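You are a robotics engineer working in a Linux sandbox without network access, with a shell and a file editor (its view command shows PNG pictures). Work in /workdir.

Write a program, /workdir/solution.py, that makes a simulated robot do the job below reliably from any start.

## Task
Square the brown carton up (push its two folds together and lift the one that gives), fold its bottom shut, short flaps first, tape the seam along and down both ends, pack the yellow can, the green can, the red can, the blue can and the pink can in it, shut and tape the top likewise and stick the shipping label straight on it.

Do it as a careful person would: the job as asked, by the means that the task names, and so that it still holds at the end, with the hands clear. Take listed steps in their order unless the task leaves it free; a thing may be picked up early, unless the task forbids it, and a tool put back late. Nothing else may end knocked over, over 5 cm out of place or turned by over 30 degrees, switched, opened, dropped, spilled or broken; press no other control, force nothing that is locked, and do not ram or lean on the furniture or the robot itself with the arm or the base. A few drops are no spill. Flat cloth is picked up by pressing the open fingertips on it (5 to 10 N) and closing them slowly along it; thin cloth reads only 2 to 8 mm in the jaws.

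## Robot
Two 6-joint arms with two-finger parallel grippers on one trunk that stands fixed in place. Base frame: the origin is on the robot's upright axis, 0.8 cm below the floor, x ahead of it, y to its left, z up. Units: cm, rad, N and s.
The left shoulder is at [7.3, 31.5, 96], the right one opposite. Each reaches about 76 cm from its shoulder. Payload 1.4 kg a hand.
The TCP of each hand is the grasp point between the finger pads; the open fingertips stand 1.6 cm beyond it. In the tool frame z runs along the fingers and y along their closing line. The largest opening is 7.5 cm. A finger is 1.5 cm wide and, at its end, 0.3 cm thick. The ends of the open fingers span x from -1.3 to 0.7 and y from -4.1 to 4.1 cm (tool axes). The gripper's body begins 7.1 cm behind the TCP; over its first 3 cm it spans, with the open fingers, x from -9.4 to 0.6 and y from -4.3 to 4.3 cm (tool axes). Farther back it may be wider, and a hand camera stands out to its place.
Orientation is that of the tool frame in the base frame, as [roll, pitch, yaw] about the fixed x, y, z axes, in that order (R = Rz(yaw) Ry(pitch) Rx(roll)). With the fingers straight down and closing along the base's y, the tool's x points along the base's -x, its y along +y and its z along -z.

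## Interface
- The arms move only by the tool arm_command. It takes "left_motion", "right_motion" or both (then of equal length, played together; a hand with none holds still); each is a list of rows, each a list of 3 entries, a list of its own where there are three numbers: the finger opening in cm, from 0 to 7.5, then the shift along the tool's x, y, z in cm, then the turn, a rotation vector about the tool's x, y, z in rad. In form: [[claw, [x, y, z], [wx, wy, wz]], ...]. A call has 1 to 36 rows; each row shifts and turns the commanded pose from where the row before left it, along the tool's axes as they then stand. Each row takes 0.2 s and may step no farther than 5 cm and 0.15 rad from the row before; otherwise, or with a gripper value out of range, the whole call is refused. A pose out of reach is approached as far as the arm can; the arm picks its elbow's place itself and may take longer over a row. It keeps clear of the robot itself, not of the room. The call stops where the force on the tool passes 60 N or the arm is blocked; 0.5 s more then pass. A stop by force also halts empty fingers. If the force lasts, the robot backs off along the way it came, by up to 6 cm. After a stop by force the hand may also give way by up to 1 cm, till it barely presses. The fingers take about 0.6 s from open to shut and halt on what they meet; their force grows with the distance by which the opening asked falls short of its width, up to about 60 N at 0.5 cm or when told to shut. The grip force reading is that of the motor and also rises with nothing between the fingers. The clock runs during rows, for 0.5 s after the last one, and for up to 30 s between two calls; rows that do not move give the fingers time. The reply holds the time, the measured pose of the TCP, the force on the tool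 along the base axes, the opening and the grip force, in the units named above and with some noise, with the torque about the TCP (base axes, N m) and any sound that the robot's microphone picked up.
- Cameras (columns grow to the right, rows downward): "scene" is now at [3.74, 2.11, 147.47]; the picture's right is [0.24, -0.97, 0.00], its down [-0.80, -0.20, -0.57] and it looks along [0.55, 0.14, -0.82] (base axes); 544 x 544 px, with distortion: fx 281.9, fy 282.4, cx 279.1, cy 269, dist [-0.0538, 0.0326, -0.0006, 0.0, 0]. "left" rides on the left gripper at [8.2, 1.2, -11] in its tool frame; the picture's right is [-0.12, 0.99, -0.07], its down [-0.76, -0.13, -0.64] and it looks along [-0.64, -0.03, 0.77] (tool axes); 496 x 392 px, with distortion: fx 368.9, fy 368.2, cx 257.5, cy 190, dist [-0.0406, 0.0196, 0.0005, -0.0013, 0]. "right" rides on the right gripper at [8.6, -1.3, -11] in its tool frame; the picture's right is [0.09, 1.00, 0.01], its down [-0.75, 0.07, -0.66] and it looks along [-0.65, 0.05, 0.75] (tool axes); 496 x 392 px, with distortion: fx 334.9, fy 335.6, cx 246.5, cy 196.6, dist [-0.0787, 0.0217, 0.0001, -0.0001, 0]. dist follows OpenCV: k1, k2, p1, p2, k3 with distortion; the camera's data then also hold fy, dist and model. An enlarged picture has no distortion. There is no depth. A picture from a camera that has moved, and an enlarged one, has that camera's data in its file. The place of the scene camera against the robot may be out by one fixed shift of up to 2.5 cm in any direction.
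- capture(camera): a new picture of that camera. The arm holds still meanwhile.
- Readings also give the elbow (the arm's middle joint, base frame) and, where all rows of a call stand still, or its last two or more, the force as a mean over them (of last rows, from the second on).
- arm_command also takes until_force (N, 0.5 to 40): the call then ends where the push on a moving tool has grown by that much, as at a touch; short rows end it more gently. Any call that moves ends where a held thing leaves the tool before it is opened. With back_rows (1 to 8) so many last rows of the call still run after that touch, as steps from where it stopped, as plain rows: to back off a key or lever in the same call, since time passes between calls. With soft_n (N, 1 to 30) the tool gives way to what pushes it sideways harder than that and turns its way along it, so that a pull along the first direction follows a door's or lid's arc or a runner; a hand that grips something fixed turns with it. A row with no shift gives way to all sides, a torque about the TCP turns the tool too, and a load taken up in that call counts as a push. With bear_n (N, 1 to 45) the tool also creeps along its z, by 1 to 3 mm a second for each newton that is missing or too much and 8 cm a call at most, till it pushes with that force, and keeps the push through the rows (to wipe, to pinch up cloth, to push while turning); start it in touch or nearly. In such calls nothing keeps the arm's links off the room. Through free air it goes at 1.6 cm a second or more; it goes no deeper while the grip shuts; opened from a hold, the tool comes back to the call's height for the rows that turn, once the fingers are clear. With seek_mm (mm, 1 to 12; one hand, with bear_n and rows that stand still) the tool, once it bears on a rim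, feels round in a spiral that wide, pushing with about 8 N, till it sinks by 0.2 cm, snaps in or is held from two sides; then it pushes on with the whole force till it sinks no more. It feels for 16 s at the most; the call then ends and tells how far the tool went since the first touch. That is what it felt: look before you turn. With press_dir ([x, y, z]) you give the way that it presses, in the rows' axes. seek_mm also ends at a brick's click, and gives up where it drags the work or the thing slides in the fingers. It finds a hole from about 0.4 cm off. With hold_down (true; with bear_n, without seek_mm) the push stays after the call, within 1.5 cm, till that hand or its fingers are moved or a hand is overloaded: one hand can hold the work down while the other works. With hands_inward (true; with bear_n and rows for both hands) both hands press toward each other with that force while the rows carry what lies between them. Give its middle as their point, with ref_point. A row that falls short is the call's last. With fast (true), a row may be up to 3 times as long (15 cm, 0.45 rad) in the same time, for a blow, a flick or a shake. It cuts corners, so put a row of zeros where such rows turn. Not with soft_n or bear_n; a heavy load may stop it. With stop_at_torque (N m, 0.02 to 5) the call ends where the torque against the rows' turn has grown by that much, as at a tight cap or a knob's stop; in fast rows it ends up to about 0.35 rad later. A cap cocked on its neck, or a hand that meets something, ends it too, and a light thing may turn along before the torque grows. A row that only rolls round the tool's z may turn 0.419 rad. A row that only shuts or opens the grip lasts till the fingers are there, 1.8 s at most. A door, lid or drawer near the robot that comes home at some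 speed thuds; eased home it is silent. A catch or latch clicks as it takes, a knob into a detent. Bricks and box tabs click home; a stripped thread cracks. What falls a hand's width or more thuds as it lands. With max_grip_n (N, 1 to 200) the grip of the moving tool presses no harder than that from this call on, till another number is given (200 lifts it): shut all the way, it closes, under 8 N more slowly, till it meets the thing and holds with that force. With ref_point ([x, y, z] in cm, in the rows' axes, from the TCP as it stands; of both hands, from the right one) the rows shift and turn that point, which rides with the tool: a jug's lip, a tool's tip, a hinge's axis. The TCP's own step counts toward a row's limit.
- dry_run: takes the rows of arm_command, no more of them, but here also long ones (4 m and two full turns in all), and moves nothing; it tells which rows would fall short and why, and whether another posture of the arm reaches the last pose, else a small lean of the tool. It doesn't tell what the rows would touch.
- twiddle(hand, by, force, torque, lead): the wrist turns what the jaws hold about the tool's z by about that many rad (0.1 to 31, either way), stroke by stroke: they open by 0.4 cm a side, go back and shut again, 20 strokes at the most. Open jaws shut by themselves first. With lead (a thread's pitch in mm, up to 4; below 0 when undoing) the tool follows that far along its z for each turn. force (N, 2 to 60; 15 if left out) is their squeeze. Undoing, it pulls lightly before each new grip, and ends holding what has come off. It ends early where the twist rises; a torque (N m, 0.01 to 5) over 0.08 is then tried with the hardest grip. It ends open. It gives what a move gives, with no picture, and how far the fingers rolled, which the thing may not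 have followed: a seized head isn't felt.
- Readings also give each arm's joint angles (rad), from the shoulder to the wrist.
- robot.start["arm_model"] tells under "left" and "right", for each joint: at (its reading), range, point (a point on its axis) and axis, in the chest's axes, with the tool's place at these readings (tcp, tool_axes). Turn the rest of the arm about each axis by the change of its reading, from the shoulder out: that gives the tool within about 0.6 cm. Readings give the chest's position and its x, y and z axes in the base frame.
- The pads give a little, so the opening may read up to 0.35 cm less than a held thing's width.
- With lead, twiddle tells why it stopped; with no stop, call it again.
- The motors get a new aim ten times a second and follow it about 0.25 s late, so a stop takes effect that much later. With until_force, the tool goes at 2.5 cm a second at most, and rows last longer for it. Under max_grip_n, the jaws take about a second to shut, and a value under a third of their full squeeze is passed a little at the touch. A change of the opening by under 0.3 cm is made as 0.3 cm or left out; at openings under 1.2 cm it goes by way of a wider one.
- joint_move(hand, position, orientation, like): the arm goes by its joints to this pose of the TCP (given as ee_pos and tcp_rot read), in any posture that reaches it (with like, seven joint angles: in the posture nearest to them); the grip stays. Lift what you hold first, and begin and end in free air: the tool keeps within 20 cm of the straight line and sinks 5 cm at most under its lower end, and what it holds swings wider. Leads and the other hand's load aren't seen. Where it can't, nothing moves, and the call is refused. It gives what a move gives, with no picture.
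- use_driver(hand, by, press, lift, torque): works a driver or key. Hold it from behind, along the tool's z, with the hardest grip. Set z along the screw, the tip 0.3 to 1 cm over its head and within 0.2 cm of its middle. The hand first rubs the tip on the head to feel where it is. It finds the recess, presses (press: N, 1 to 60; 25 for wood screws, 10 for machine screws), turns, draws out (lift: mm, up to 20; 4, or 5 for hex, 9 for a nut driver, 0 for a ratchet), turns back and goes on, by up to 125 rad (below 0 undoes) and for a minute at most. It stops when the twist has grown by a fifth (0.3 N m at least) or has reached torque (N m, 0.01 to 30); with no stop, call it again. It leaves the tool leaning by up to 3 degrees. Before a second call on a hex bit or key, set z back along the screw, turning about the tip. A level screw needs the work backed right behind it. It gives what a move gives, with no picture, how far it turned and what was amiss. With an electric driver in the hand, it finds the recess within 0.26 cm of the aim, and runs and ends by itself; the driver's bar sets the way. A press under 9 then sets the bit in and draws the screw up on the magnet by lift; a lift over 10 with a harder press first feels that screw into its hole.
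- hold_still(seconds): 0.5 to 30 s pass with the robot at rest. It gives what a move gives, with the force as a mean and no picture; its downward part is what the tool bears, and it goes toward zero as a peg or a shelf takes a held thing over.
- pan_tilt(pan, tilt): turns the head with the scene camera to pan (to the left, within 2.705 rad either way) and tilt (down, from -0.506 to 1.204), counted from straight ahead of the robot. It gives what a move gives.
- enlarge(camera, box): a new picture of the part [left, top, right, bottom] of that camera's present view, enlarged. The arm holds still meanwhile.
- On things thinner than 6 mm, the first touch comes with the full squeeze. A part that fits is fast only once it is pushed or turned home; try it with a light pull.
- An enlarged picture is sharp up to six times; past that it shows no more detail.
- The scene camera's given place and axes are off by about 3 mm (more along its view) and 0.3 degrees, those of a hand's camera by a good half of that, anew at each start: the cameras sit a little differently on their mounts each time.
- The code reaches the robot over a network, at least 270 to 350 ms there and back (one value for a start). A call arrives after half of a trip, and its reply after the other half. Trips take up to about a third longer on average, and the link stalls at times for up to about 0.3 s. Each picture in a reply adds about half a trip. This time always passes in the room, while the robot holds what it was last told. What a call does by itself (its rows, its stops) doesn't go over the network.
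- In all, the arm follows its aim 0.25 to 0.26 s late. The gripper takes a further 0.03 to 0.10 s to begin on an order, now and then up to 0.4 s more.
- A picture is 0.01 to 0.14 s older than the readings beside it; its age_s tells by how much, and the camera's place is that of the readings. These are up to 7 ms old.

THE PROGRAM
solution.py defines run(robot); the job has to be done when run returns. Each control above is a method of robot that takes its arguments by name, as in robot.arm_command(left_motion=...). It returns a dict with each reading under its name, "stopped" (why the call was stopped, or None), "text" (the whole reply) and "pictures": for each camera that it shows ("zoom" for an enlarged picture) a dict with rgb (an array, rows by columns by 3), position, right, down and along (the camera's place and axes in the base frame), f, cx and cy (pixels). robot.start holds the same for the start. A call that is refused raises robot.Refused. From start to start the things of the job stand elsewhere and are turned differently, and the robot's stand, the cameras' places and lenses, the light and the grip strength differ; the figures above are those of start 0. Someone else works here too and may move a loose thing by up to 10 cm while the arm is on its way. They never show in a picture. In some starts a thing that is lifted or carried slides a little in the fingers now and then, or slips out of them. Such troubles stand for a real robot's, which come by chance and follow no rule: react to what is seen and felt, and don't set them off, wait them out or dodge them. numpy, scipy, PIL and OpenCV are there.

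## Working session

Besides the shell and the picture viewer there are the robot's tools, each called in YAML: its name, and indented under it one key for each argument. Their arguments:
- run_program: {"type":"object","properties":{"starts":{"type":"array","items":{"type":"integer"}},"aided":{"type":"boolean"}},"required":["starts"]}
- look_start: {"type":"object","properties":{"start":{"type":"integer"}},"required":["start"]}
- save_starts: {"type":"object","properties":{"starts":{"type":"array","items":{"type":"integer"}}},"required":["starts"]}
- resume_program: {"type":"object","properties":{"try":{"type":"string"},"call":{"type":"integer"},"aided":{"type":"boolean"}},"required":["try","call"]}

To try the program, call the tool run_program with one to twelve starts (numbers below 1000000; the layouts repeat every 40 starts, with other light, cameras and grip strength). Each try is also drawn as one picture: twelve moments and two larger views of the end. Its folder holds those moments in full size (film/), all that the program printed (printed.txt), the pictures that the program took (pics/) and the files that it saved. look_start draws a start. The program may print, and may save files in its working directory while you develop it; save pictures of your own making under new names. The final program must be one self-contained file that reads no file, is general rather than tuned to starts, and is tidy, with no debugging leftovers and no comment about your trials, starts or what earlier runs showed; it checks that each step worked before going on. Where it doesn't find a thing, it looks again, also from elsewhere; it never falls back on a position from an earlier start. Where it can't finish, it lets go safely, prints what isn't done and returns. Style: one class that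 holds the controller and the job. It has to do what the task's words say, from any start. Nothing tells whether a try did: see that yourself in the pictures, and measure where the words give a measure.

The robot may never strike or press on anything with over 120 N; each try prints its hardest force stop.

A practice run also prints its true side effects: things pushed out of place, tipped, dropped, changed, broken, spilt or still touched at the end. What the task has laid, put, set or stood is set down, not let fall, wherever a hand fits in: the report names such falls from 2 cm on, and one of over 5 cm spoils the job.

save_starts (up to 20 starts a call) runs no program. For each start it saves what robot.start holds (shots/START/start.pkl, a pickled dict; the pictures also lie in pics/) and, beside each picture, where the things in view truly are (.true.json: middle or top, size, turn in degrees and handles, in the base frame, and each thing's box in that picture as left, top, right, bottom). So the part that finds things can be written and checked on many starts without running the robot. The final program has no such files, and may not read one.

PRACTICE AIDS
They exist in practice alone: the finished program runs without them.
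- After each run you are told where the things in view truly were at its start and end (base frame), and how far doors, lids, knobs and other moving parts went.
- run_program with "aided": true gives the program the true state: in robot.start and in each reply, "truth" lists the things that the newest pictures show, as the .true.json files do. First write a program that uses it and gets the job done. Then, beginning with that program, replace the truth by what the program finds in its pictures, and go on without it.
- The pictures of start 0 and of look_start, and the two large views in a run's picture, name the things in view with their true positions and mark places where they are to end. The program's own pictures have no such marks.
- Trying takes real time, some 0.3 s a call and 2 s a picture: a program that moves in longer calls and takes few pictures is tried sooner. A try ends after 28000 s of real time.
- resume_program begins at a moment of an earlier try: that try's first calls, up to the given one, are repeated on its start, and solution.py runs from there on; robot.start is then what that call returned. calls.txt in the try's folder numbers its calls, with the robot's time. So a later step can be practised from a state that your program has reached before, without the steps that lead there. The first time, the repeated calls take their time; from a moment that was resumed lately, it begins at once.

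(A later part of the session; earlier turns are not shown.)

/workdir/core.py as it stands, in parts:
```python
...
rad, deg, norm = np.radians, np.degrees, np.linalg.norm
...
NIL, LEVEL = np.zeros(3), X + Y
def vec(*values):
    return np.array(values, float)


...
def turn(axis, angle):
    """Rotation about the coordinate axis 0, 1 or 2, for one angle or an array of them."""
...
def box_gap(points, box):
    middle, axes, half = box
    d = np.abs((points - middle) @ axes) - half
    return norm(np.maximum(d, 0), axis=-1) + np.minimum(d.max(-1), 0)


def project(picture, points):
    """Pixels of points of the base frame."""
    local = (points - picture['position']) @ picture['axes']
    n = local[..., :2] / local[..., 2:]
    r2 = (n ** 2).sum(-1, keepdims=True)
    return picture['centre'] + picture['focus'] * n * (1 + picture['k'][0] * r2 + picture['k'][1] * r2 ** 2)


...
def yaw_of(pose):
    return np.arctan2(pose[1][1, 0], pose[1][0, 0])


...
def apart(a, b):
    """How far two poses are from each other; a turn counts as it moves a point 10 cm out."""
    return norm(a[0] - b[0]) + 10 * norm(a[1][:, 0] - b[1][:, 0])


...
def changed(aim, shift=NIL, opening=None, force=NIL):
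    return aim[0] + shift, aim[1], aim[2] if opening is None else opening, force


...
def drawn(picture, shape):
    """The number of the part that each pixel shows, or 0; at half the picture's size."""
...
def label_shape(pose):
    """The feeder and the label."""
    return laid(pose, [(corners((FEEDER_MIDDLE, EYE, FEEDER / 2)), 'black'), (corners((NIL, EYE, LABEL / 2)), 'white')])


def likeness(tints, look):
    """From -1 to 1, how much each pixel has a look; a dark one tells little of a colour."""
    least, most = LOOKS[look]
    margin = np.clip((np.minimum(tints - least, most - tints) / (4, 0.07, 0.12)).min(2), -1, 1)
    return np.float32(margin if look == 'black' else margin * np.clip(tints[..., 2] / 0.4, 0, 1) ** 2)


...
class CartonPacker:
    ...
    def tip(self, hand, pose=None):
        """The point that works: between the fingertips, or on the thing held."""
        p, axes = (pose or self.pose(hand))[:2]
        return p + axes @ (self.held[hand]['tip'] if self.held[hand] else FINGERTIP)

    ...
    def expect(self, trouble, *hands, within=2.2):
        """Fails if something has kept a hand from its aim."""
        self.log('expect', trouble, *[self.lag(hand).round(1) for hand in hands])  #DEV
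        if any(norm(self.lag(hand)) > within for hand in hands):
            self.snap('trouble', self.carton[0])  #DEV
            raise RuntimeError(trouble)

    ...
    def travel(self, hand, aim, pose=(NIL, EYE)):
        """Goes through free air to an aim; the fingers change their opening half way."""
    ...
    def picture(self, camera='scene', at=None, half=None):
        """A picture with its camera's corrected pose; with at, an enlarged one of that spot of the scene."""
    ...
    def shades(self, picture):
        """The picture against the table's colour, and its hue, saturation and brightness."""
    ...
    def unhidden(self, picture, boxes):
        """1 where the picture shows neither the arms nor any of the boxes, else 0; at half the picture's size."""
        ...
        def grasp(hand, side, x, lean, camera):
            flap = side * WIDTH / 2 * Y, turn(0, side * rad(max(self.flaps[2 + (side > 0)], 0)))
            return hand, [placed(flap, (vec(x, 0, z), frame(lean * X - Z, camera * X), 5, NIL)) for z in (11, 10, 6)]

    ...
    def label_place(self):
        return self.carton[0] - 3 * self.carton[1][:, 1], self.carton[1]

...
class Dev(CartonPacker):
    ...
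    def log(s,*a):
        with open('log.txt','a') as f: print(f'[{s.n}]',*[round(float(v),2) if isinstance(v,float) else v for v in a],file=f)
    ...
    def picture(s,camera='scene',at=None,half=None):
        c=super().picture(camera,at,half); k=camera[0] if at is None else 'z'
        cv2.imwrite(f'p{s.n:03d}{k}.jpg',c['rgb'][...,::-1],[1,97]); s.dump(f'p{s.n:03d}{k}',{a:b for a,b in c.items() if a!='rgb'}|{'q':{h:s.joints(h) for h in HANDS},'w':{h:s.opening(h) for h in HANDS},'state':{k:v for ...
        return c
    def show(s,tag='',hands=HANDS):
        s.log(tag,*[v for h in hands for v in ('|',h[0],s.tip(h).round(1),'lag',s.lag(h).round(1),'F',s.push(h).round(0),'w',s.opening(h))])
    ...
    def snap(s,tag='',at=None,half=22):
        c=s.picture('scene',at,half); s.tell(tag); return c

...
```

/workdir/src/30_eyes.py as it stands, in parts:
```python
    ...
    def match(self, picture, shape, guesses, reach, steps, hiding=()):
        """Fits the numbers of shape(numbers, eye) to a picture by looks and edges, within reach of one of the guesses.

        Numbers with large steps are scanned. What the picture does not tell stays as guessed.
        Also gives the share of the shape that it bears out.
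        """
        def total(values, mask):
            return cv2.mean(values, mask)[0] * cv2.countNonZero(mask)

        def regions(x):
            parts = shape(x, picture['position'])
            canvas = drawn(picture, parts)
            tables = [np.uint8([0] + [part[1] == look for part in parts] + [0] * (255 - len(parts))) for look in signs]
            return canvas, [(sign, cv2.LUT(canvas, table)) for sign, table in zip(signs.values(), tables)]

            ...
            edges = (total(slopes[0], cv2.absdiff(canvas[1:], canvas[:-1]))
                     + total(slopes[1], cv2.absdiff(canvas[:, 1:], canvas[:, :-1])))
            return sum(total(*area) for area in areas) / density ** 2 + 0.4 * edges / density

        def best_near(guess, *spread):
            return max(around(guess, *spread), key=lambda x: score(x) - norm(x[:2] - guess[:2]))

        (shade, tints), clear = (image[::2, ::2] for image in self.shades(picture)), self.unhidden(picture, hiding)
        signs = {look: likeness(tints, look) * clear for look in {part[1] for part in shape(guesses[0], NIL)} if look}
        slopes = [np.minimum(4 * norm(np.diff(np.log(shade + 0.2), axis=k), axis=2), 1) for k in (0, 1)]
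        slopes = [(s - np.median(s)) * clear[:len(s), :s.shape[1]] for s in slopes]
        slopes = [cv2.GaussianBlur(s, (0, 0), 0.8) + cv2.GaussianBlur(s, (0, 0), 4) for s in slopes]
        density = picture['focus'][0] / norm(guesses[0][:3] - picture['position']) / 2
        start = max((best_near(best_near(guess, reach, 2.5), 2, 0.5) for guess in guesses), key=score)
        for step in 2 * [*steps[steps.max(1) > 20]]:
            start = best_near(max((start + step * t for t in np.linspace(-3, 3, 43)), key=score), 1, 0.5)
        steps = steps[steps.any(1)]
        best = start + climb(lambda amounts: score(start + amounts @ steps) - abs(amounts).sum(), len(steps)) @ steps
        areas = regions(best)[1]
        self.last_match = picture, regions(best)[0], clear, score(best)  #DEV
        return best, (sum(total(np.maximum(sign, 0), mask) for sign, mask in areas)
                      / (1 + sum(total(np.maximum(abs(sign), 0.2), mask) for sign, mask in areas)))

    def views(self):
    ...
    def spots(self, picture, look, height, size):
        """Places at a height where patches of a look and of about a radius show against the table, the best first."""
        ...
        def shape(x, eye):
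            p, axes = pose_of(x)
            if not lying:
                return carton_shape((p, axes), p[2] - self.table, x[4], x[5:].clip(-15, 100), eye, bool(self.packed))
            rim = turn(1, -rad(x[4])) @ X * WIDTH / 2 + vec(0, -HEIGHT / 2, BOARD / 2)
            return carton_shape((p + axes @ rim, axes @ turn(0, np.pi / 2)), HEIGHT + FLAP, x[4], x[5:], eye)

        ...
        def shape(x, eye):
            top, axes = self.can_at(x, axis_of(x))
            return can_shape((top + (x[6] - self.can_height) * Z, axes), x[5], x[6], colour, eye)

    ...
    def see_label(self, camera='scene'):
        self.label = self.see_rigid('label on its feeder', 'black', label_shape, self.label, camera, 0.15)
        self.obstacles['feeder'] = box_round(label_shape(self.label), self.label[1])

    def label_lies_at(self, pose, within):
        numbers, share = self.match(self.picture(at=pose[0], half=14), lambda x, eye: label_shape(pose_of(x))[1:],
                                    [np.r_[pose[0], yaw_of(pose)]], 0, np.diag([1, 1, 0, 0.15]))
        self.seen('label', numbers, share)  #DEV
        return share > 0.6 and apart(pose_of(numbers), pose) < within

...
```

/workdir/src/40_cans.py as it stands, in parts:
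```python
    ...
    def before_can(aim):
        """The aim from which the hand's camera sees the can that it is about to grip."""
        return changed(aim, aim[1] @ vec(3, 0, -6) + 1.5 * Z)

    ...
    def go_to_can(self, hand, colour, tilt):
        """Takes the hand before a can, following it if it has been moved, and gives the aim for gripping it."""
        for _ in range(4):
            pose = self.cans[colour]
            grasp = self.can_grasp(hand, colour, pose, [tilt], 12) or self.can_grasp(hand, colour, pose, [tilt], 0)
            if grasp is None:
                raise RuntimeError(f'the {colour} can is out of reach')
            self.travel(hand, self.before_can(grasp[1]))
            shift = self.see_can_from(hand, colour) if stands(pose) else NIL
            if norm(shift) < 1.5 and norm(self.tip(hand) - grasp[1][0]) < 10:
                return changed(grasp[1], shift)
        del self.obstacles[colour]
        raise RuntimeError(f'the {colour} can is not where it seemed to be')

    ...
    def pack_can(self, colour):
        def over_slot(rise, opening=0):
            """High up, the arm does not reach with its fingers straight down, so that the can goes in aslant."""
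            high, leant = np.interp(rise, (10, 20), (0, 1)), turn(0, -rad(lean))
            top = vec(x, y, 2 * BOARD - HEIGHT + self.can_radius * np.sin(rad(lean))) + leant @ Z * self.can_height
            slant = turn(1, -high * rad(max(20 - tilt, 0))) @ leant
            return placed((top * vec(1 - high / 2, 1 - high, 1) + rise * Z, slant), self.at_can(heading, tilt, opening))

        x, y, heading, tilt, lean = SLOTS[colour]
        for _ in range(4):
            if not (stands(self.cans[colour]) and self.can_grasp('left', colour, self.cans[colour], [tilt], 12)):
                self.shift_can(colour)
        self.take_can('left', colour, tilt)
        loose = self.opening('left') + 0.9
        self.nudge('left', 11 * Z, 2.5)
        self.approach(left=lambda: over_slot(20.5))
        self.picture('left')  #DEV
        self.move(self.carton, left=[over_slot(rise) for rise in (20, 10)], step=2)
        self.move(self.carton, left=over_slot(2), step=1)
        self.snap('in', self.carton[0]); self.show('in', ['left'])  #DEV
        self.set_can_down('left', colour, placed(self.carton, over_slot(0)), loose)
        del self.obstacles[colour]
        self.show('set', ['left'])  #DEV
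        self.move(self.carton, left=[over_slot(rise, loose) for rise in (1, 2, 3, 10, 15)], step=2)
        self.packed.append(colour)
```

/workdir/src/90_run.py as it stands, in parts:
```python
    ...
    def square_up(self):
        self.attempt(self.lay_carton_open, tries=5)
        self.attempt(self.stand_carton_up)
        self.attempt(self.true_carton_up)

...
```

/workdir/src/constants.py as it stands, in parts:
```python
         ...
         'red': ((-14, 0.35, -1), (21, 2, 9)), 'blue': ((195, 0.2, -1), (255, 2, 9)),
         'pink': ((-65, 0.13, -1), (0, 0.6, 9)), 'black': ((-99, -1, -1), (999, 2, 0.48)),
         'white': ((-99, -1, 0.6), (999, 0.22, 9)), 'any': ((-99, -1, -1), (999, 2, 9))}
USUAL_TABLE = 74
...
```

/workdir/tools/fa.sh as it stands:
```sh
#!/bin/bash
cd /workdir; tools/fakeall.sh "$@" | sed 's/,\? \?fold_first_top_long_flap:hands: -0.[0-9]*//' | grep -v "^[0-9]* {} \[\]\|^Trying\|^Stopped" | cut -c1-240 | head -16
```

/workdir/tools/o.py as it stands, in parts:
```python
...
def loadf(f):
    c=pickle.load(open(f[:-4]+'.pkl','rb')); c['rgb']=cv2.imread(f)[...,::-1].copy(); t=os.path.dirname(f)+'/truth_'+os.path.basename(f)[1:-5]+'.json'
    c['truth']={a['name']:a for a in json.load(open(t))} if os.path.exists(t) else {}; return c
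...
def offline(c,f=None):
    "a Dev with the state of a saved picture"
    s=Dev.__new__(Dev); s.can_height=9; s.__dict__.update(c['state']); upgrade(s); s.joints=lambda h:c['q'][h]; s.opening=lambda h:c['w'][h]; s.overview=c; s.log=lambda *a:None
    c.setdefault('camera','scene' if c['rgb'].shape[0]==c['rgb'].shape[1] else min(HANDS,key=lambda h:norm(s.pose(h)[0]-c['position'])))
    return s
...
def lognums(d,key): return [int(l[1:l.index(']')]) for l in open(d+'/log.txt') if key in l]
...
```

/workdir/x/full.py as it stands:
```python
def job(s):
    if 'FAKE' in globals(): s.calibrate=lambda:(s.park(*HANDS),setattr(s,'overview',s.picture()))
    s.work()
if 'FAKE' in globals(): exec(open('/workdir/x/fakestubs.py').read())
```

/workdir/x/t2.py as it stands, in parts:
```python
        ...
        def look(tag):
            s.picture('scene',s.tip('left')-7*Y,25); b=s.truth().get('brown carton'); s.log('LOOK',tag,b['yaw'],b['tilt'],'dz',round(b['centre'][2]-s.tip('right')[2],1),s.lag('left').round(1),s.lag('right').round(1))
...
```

View /tmp/m.jpg

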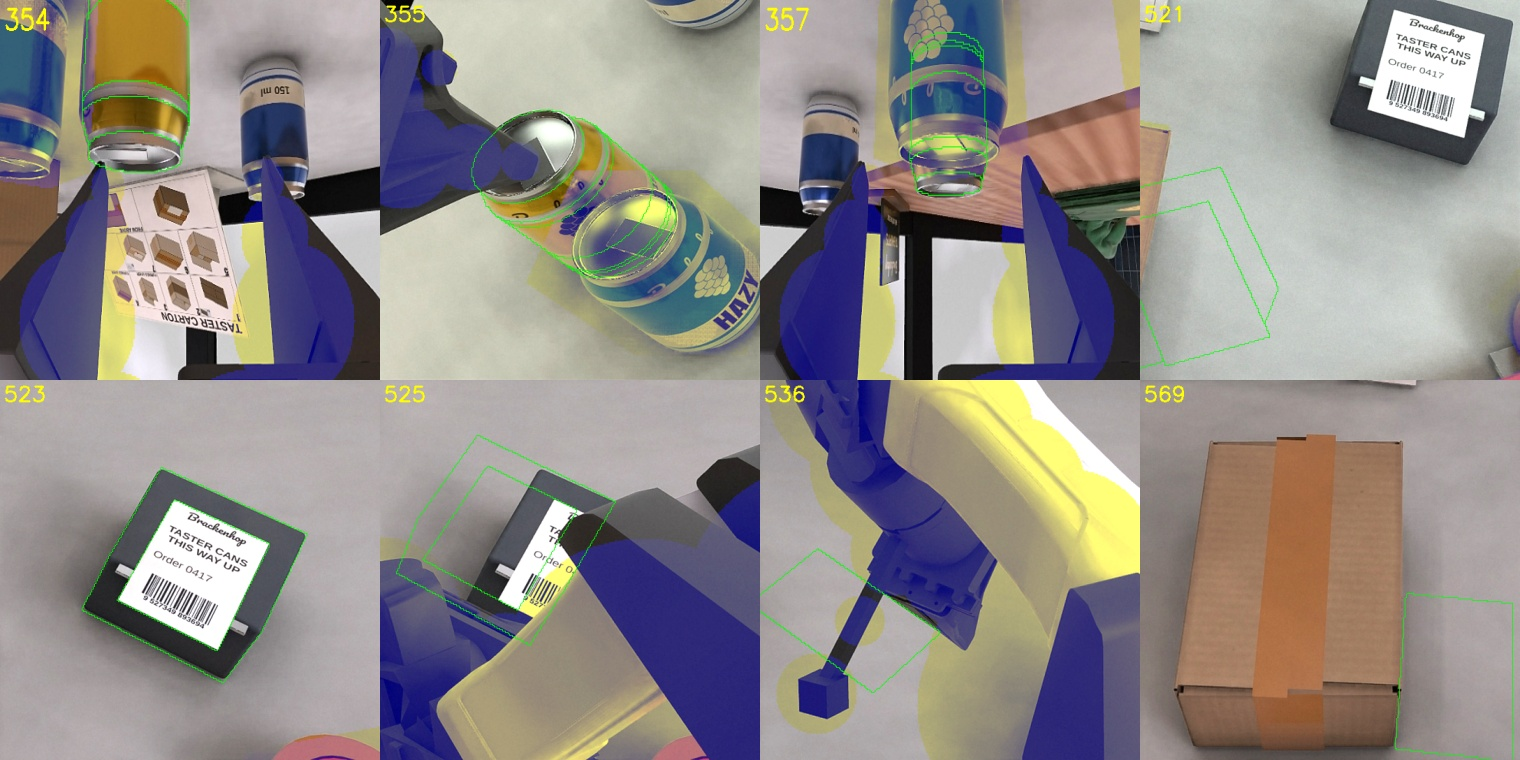

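```bash
cd /workdir; cat > tools/tf.py <<'E'
import sys; sys.path.insert(0,"/workdir/tools"); from o import *
def cases(pat='runs/10[016]_start*'):
    for d in sorted(glob.glob(pat)):
        for n in lognums(d,'see label'):
            f=glob.glob(d+'/p%03dz.jpg'%n)
            if not f: continue
            c=loadf(f[0]); t=c['truth'].get('shipping label')
            if t: yield d[5:],n,c,(vec(*t['centre']),turn(2,rad(t['yaw']+90))),[l for l in open(d+'/log.txt') if l.startswith(f'[{n}] see label')][0]
if __name__=='__main__':
    done=set()
    for d,n,c,pose,line in cases():
        s=offline(c); on='feeder' in line
        if (d,on) in done or not on and abs(pose[0][2]-s.carton[0][2])>1: continue
        k=drawn(c,label_shape(pose)); cl=s.unhidden(c,[]); T=s.shades(c)[1][::2,::2]
        if ((k==2)*cl).sum()<1500: continue
        done.add((d,on)); P=lambda m,ch,q:np.percentile(T[m&(cl>0)][:,ch],q).round(2)
        print(d[-3:],'label V',P(k==2,2,[20,50]),'S',P(k==2,1,[80]),*(['feeder V',P(k==1,2,[20,50,85]),'S',P(k==1,1,[80]),'table',P(k==0,2,[15,50,90])] if on else ['carton',P(k==1,2,[50])]),s.white.round(), end='\n' if not on else ' || ')
E
python3 tools/tf.py | sed 's/  */ /g; s/|| \([0-9]*\) label V \[[^]]*\] S \[[^]]*\] feeder/\n&/g' | cut -c1-190 | awk 'NR%2==0'
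```

```text
|| 181 label V [0.99 1.43] S [0.07] feeder V [0.25 0.44 0.49] S [0.19] table [0.87 1.18 1.23] [121. 118. 108.] 
183 label V [1.19 1.58] S [0.07] feeder V [0.28 0.5 0.55] S [0.19] table [0.87 1.15 1.2 ] [144. 156. 142.] || 183 label V [1.1 1.48] S [0.07] carton [0.92] [144. 156. 142.]
|| 185 label V [1.09 1.52] S [0.15] feeder V [0.24 0.5 0.55] S [0.26] table [0.76 1.07 1.19] [161. 140. 120.] 
189 label V [1.05 1.59] S [0.08] feeder V [0.28 0.5 0.62] S [0.17] table [0.87 1.1 1.19] [128. 120. 109.] || 189 label V [1.05 1.61] S [0.06] carton [0.97] [128. 120. 109.]
191 label V [0.97 1.63] S [0.12] feeder V [0.24 0.57 1.08] S [0.2] table [0.85 1. 1.12] [129. 120. 105.] 
195 label V [1.07 1.53] S [0.06] feeder V [0.26 0.48 0.94] S [0.16] table [0.87 1.1 1.16] [120. 112. 103.] || 195 label V [1.1 1.5] S [0.05] carton [0.91] [120. 112. 103.]
197 label V [0.82 1.29] S [0.09] feeder V [0.19 0.39 0.46] S [0.18] table [0.76 0.97 1.16] [159. 143. 121.] || 197 label V [0.9 1.36] S [0.11] carton [0.85] [159. 143. 121.]
|| 199 label V [0.86 1.47] S [0.09] feeder V [0.33 0.55 1.25] S [0.2] table [1. 1.29 1.36] [147. 147. 130.] || 199 label V [1.05 1.53] S [0.09] carton [1.03] [147. 147. 130.]
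|| 225 label V [1.06 1.45] S [0.06] feeder V [0.21 0.44 0.48] S [0.16] table [0.79 1.06 1.19] [141. 127. 113.] 
|| 240 label V [1.07 1.58] S [0.11] feeder V [0.26 0.53 1.07] S [0.24] table [0.99 1.18 1.27] [126. 119. 115.] || 240 label V [1.11 1.57] S [0.09] carton [0.91] [126. 119. 115.]
|| 243 label V [0.72 1.09] S [0.06] feeder V [0.21 0.39 0.48] S [0.18] table [0.71 0.93 1.06] [141. 141. 136.] || 243 label V [0.78 1.11] S [0.04] carton [0.75] [141. 141. 136.]
|| 245 label V [1.19 1.71] S [0.09] feeder V [0.29 0.59 0.64] S [0.19] table [0.91 1.1 1.17] [125. 114. 114.] 
247 label V [1.25 1.92] S [0.16] feeder V [0.35 0.61 0.69] S [0.23] table [0.99 1.25 1.41] [117. 94. 78.] || 247 label V [1.35 1.96] S [0.16] carton [1.07] [117. 94. 78.]
249 label V [0.83 1.19] S [0.06] feeder V [0.2 0.4 0.93] S [0.19] table [0.62 0.82 0.98] [152. 156. 157.] || 249 label V [0.85 1.24] S [0.06] carton [0.72] [152. 156. 157.]
251 label V [0.96 1.46] S [0.12] feeder V [0.27 0.41 0.51] S [0.25] table [0.92 1.04 1.1 ] [147. 136. 124.] || 251 label V [1.03 1.48] S [0.11] carton [0.93] [147. 136. 124.]
```

```bash
cd /workdir; python3 - <<'E'
import sys; sys.path.insert(0,'tools'); from ed import *
sub('constants.py',"(999, 2, 0.48)","(999, 2, 0.68)","((-99, -1, 0.6), (999, 0.22, 9))","((-99, -1, 0.7), (999, 0.25, 9))")
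sub('30_eyes.py',"Also gives the share of the shape that it bears out.","Also gives how far it bears out the parts that have the shape's first look.",
"""        signs = {look: likeness(tints, look) * clear for look in {part[1] for part in shape(guesses[0], NIL)} if look}
""","""        looks = dict.fromkeys(look for _, look in shape(guesses[0], picture['position']) if look)
        signs = {look: likeness(tints, look) * clear for look in looks}
""","""        areas = regions(best)[1]
""","""        sign, mask = regions(best)[1][0]
""","""        return best, (sum(total(np.maximum(sign, 0), mask) for sign, mask in areas)
                      / (1 + sum(total(np.maximum(abs(sign), 0.2), mask) for sign, mask in areas)))
""","""        return best, total(np.maximum(sign, 0), mask) / (1 + total(np.maximum(abs(sign), 0.2), mask))
""")
sub('40_cans.py',"""            if norm(shift) < 1.5 and norm(self.tip(hand) - grasp[1][0]) < 10:
""","""            if norm(shift) < 1.5:
                self.travel(hand, self.before_can(changed(grasp[1], shift)))
""")
E
python3 tools/b.py; cat > tools/tf2.py <<'E'
import sys; sys.path.insert(0,"/workdir/tools"); from tf import *
last=None
for d,n,c,pose,line in cases(sys.argv[1]):
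    s=offline(c); s.picture=lambda *a,**k:c; s.views=lambda:[]; r=[]; s.seen=lambda name,x,share:r.append((x,share))
    if d!=last: print('\n',d[-3:],end=' '); last=d
    u=project(c,pose[0])/c['rgb'].shape[0]
    try:
        if 'feeder' not in line:
            p=s.label if s.label is not None and s.held['right'] else s.label_place(); print('L',int(s.label_lies_at(p,3.5)),int(apart(p,pose)<3.5),end=' | '); continue
        elif n<120:
            o=loadf(sorted(f for f in glob.glob(f'runs/{d}/p*s.jpg') if int(f[-8:-5])<n)[-1]); s.overview=o
            sp=s.spots(o,'black',s.table+5,10); sp=[q for q in sp if all(box_gap(vec(*q[:2],b[0][2]),b)>0 for k,b in s.obstacles.items() if k!='table')]
            k=[i for i,q in enumerate(sp) if norm((q-pose[0])[:2])<10]
            if abs(u-.5).max()>.35: continue
            print('rank',k[:1],end=' '); s.views=lambda:[c]; s.spots=lambda *a:[sp[k[0]]]; s.see_label(None)
        else: s.label=pose; s.see_label()
    except (RuntimeError,IndexError): print('X',end='')
    if r: print('%.1f %d %.2f |'%(norm((r[0][0][:3]-pose[0])[:2]),(deg(r[0][0][3]-yaw_of(pose))+180)%360-180,r[0][1]),end=' ')
E
python3 tools/tf2.py 'runs/10[16]_start*' 2>&1 | cut -c1-170
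```

```text
 193 rank [0] 0.7 0 0.95 | 0.5 0 0.94 | 0.5 0 0.95 | L 0 0 | L 1 1 | 
 195 rank [0] 0.6 0 0.95 | 0.8 0 0.94 | 0.8 0 0.95 | L 0 0 | L 1 1 | 
 196 rank [0] 0.6 0 0.95 | 0.6 0 0.94 | 0.7 0 0.89 | L 0 0 | L 1 1 | 
 197 rank [0] 0.8 0 0.96 | 0.4 0 0.95 | 0.4 0 0.95 | L 0 0 | L 1 1 | 
 198 rank [0] 1.0 0 0.97 | 
 199 rank [0] 1.4 0 0.95 | 1.5 0 0.93 | 1.5 0 0.94 | L 0 0 | L 1 1 | 
 216 rank [1] 0.5 0 0.94 | 
 225 rank [0] 0.2 0 0.95 | 
 231 rank [0] 0.8 0 0.95 | 1.2 1 0.95 | 1.1 1 0.95 | L 0 0 | X13.6 12 0.41 | X12.4 0 0.18 | X11.9 58 0.01 | X0.0 0 0.00 | X0.0 0 0.00 | X12.8 7 0.07 | X0.0 0 0.00 | X11.7
 240 rank [0] 0.4 0 0.95 | 0.7 0 0.95 | 0.7 0 0.80 | L 0 0 | L 1 1 | 
 241 rank [0] 0.7 0 0.94 | 
 243 rank [0] 1.0 0 0.97 | 0.7 0 0.96 | 0.5 0 0.87 | L 0 0 | L 1 1 | 
 244 rank [0] 1.0 0 0.93 | 0.5 0 0.93 | 0.7 6 0.95 | 0.2 2 1.00 | X0.0 0 0.00 | 
 245 rank [0] 0.8 0 0.92 | 0.6 0 0.92 | 0.5 0 0.67 | X0.1 0 0.33 | X0.0 0 0.00 | X0.6 0 0.43 | L 0 0 | L 0 0 | L 0 0 | 
 246 rank [0] 1.2 1 0.93 | 1.2 0 0.93 | 1.2 0 0.93 | L 0 0 | L 1 1 | 
 247 rank [0] 1.7 0 0.86 | 0.8 0 0.75 | 0.7 0 0.65 | L 0 0 | L 1 1 | 
 248 rank [0] 0.1 0 0.94 | 0.2 0 0.94 | 0.1 0 0.93 | L 0 0 | L 1 1 | 
 249 rank [0] 0.7 0 0.96 | 1.0 0 0.96 | 1.0 0 0.95 | L 0 0 | L 1 1 | 
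 250 rank [0] 0.6 0 0.97 | 0.6 0 0.96 | 0.6 0 0.96 | L 0 0 | L 1 1 | 
 251 rank [0] 0.7 0 0.96 | 0.4 0 0.95 | 0.5 0 0.95 | L 0 0 | L 1 1 | 
 252 rank [0] 0.6 0 0.95 | 0.4 0 0.95 | 0.4 0 0.94 | L 0 0 | L 1 1 | 
```

```bash
cd /workdir; sed -i 's/(999, 2, 0.68)/(999, 2, 0.7)/' src/constants.py; grep -B26 "TROUBLE the tape" runs/106_start249/log.txt | sed 's/  */ /g; s/\. / /g' | cut -c1-125; grep "sounds" runs/106_start249/log.txt | sed 's/rip /r/g'; echo; grep -B7 "TROUBLE the carton does not follow" runs/106_start245/log.txt | sed 's/  */ /g' | cut -c1-125; echo; grep "seated\|lifted" runs/106_start247/log.txt | sed 's/  */ /g; s/\. / /g' | cut -c1-170; echo; grep "place\|room\|short" runs/106_start241/log.txt | sed 's/  */ /g' | cut -c1-120 | head -24
```

```text
[261] roll [11.08 -0.4 14 -4.5 0.7 ] at [11.02 0.14 -0.23] F [-4 -0 1.] lean 14 rips 0
[262] roll [11.08 -0.05 14 -4.5 0.7 ] at [11.01 0.15 0.02] F [-5 -0 1.] lean 14 rips 0
[263] roll [11.08 0.3 14 -4.5 0.7 ] at [11.02 0.14 0.36] F [-5 -0 1.] lean 14 rips 1
[264] roll [11.08 0.65 14 -4.5 0.7 ] at [11.03 0.12 0.66] F [-5 -0 1.] lean 14 rips 0
[265] roll [11.08 1 14 -4.5 0.7 ] at [11.01 0.11 1.12] F [-5 -0 1.] lean 14 rips 0
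[266] roll [11.08 1.35 14 -4.5 0.7 ] at [10.98 0.1 1.47] F [-5 -0 1.] lean 14 rips 0
[267] roll [11.08 1.7 14 -4.5 0.7 ] at [11.02 0.05 1.74] F [-4 0 -0.] lean 14 rips 0
[268] roll [11.08 2.05 14 -4.5 0.7 ] at [11.04 0.17 1.97] F [-4 0 0.] lean 14 rips 0
[269] roll [11.08 2.4 14 -4.5 0.7 ] at [10.37 0.26 3.12] F [-3 1 -2.] lean 14 rips 1
[270] roll [11.08 2.75 14 -2.5 0.7 ] at [8.16 0.05 3.62] F [ 0 2 -4.] lean 11 rips 0
[271] roll [ 9.88 3.72 14 ] at [ 9.35 -0.15 4.48] F [ 2 3 -5.] lean 14 rips 0
[272] roll [ 9.88 4.38 14 0 -5.5 ] at [ 8.72 -0.9 3.53] F [ 0 0 -5.] lean 13 rips 0
[273] roll [ 5.58 4.48 3 -1 -6 ] at [ 3.45 -1.21 3.49] F [-0 1 -6.] lean 3 rips 1
[276] hold2 TRUE babo=90 frbo=90 lebo=93 lewa=87 ribo=94 ([39.8, -8.0, 86.5], -17.0, 90) [42.1, -0.6, 91.4]
[278] roll [-9.5 3.49 43 -1 -4.5 ] at [-10.53 0.26 3.08] F [ 0 0 -4.] lean 41 rips 6
[279] roll [-10.2 3.08 45 -0.5 -4 ] at [-10.76 0.34 3.03] F [ 1 1 -5.] lean 44 rips 1
[280] roll [-10.7 3.08 45 -0.5 -4 ] at [-11.04 0.33 3 ] F [-1 -0 -3.] lean 44 rips 0
[281] roll [-11.2 3.08 45 -0.5 -3.35] at [-11.49 0.28 3.05] F [-0 0 -3.] lean 44 rips 0
[282] roll [-11.7 3.08 45 -0.5 -2.7 ] at [-13.16 0.37 2.1 ] F [ 1 1 -3.] lean 42 rips 0
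[283] roll [-13.16 1.38 54 4 -1 ] at [-13.22 -0.38 0.7 ] F [3 0 1.] lean 53 rips 0
[284] roll [-13.22 -3.12 54 4.5 -1.5 ] at [-13.3 -0.38 -3.89] F [4 0 0.] lean 54 rips 0
[285] TEXT heard: snap
[285] roll [-13.8 -4.19 28 5 ] at [-12.86 0.83 -2.73] F [ 5 1 -3.] lean 30 rips 0
[286] roll [-16.8 7 30 ] at [-16.86 0.29 7.13] F [-0 -0 0.] lean 30 rips 0
[287] cut TRUE babo=90 frbo=90 lebo=93 lewa=87 ribo=94 ([39.8, -8.0, 86.5], -17.0, 90) [42.0, -0.7, 91.4]
[288] sounds rip rip rip rip edge rip rip rip rip rip rip rip rip edge snap 
[288] TROUBLE the tape did not run from end to end
[288] sounds rrrredge rrrrrrrredge snap 
[350] sounds rredge rrrrrrrrrredge rsnap 
[611] sounds rsnap rredge rrrrrrrrrredge rsnap rsnap 

[384] set | l [35. 13.4 80. ] lag [-0.3 -0.2 -0.6] F [0. 0. 2.] w 5.81
[385] CHECKPOINT shut_top t 783.4
[389] see carton [ 37.9 8.7 84.6 -18. 91. 0. 0. 0. 0. ] 0.95 T ft1
[391] short [-1.2 -0.2 -0. ] [ 1.8 -0.1 -0. ]
[392] short [ 1.3 0.7 -0. ] [-1.5 0.1 -0. ]
[393] short [ 1.3 0.6 -0. ] [-1.5 0.1 -0. ]
[396] see carton [42.2 6. 84.6 6. 91. 0. 0. 0. 0. ] 0.93 T ft1
[396] TROUBLE the carton does not follow the hands

[141] seated | l [44.7 22.1 73.2] lag [-0 -0 0.1] F [-3 -8 -3.] w 0.0 | r [ 35.2 -12.2 73.4] lag [ 0.2 0.1 -0 ] F [2 7 1.] w 0.0
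[143] lifted 0.2 | l [45 22.7 73.2] lag [0.3 0.6 0.1] F [ -3 -10 -4.] w 0.0 | r [ 34.1 -10 81.4] lag [-2.2 -2.4 -2.6] F [ 5 15 -1.] w 0.0
[174] seated | l [45.6 21.7 73.3] lag [ 0.1 -0.1 0.1] F [-2 -8 -3.] w 0.0 | r [ 36.6 -12.6 74.3] lag [0.3 0.2 0.2] F [ 2 9 -2.] w 0.0
[176] lifted 8.2 | l [43.5 17.9 74.1] lag [-2 -3.9 1 ] F [ 1 3 -2.] w 0.0 | r [38.1 -6.3 85.5] lag [0.5 1.7 0.9] F [ 0 0 -1.] w 0.0
[203] seated | l [45.1 21.7 73.3] lag [-0 -0.1 0.1] F [-2 -8 -3.] w 0.0 | r [ 36 -12.7 73.9] lag [0.1 0.1 0.1] F [2 8 0.] w 0.0
[205] lifted 3.3 | l [45.1 21.7 73.2] lag [ 0 -0.1 0.1] F [-2 -8 -2.] w 0.0 | r [37.6 -7.3 85.2] lag [0.4 0.8 0.9] F [ 2 7 -5.] w 0.0

[104] place [40. 16. 74.67] -90.0 {'gun handle': 1.2, 'feeder': 2.0, 'yellow': -1.1, 'green': -2.4, 'red': -2.4, 'blue':
[141] short [-0.2 -1.2 0. ] [-0. 1.9 -0. ]
[142] short [0.2 0.1 0. ] [ 0.3 0. -0. ]
[144] room -3.52 12.15
[144] place [40. 16. 74.67] -90.0 {'gun handle': 2.0, 'feeder': 2.0, 'pink': 1.3}
[149] short [ 0.2 -1.1 0. ] [0.3 1.9 0. ]
[150] short [-0.2 -0.1 0. ] [ 0.4 0.2 -0. ]
[152] room -2.43 9.78
[152] place [40. 10. 74.67] -97.0 {'gun handle': 1.8, 'gun roll': 1.6}
[157] short [-0. 0.5 0. ] [-0. 0.9 -0. ]
[158] short [-0. 0.4 0. ] [ 0.4 0.4 -0. ]
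[160] room -0.3 3.05
[160] place [42. 10. 74.67] -97.0 {'gun roll': 1.7}
[165] short [0.6 0.1 0. ] [ 1. 1.4 -0. ]
[166] short [ 0.2 -0.1 0. ] [ 0.8 0.8 -0. ]
[167] short [ 0.1 -0.2 0. ] [ 0.2 -0.1 -0. ]
[169] room -0.04 3.59
[182] place [42. 10. 74.67] -97.0 {'gun roll': 1.7}
[187] short [0.5 0.2 0. ] [ 1.4 1.1 -0. ]
[188] short [ 0. -0.1 0. ] [ 1.1 0.8 -0. ]
[189] short [-0.1 -0.1 0. ] [ 0.6 0.3 -0. ]
[191] room 0.25 2.97
[191] CHECKPOINT room t 344.4
[228] CHECKPOINT fold_bottom_short_flaps t 431.0
```

```bash
cd /workdir; grep -h "^\[[0-9]*\] in |" runs/10[016]_*/log.txt | sed 's/.*lag \[\([^]]*\)\].*/\1/' | awk '{print sqrt($1*$1+$2*$2+$3*$3), $3}' | sort -n | tail -4; python3 - <<'E'
import sys; sys.path.insert(0,'tools'); from ed import *
sub('90_run.py',"self.lay_carton_open, tries=5","self.lay_carton_open, tries=7")
sub('40_cans.py',"""        self.snap('in', self.carton[0]); self.show('in', ['left'])  #DEV
""","""        self.snap('in', self.carton[0]); self.show('in', ['left'])  #DEV
        self.expect(f'the {colour} can does not go into the carton', 'left', within=3.5)
""")
E
python3 tools/b.py x/full.py; tools/fa.sh 13 14 15 17 18 19 20 27 28 32 34 5
```

```text
1.06771 0.8
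1.13578 0.8
1.17047 -1.
3.62491 -2.8
5 {stand_carton_up:body: 0.26} [] press_label  t 882.05
```

```bash
cd /workdir; grep -B3 -A2 "^\[[0-9]*\] in |.*-2.8\]" runs/10[016]_*/log.txt | sed 's/  */ /g' | cut -c1-170
```

```text
runs/106_start246/log.txt-[301] gripped | l [35.1 42.5 80. ] lag [-0.2 -0.1 -0.3] F [-0. -0. 0.] w 5.59
runs/106_start246/log.txt-[304] see carton [ 37.9 8.7 85.9 -17. 92. 0. 0. 0. 0. ] 0.92 T ft1 lt-1 lw87 rt1
runs/106_start246/log.txt-[308] in TRUE babo=90 frbo=90 frto=1 lebo=90 lewa=87 ([34.7, 1.4, 80.1], 161.0, 90) [37.1, 8.7, 75.1]
runs/106_start246/log.txt:[308] in | l [41.4 4.5 75.3] lag [-1.9 1.3 -2.8] F [-3. 3. 11.] w 5.59
runs/106_start246/log.txt-[310] set | l [43.3 4.5 80.8] lag [-0.7 0.3 -1.1] F [-2. 1. 4.] w 6.49
runs/106_start246/log.txt-[311] CHECKPOINT pack_can green t 657.9
```

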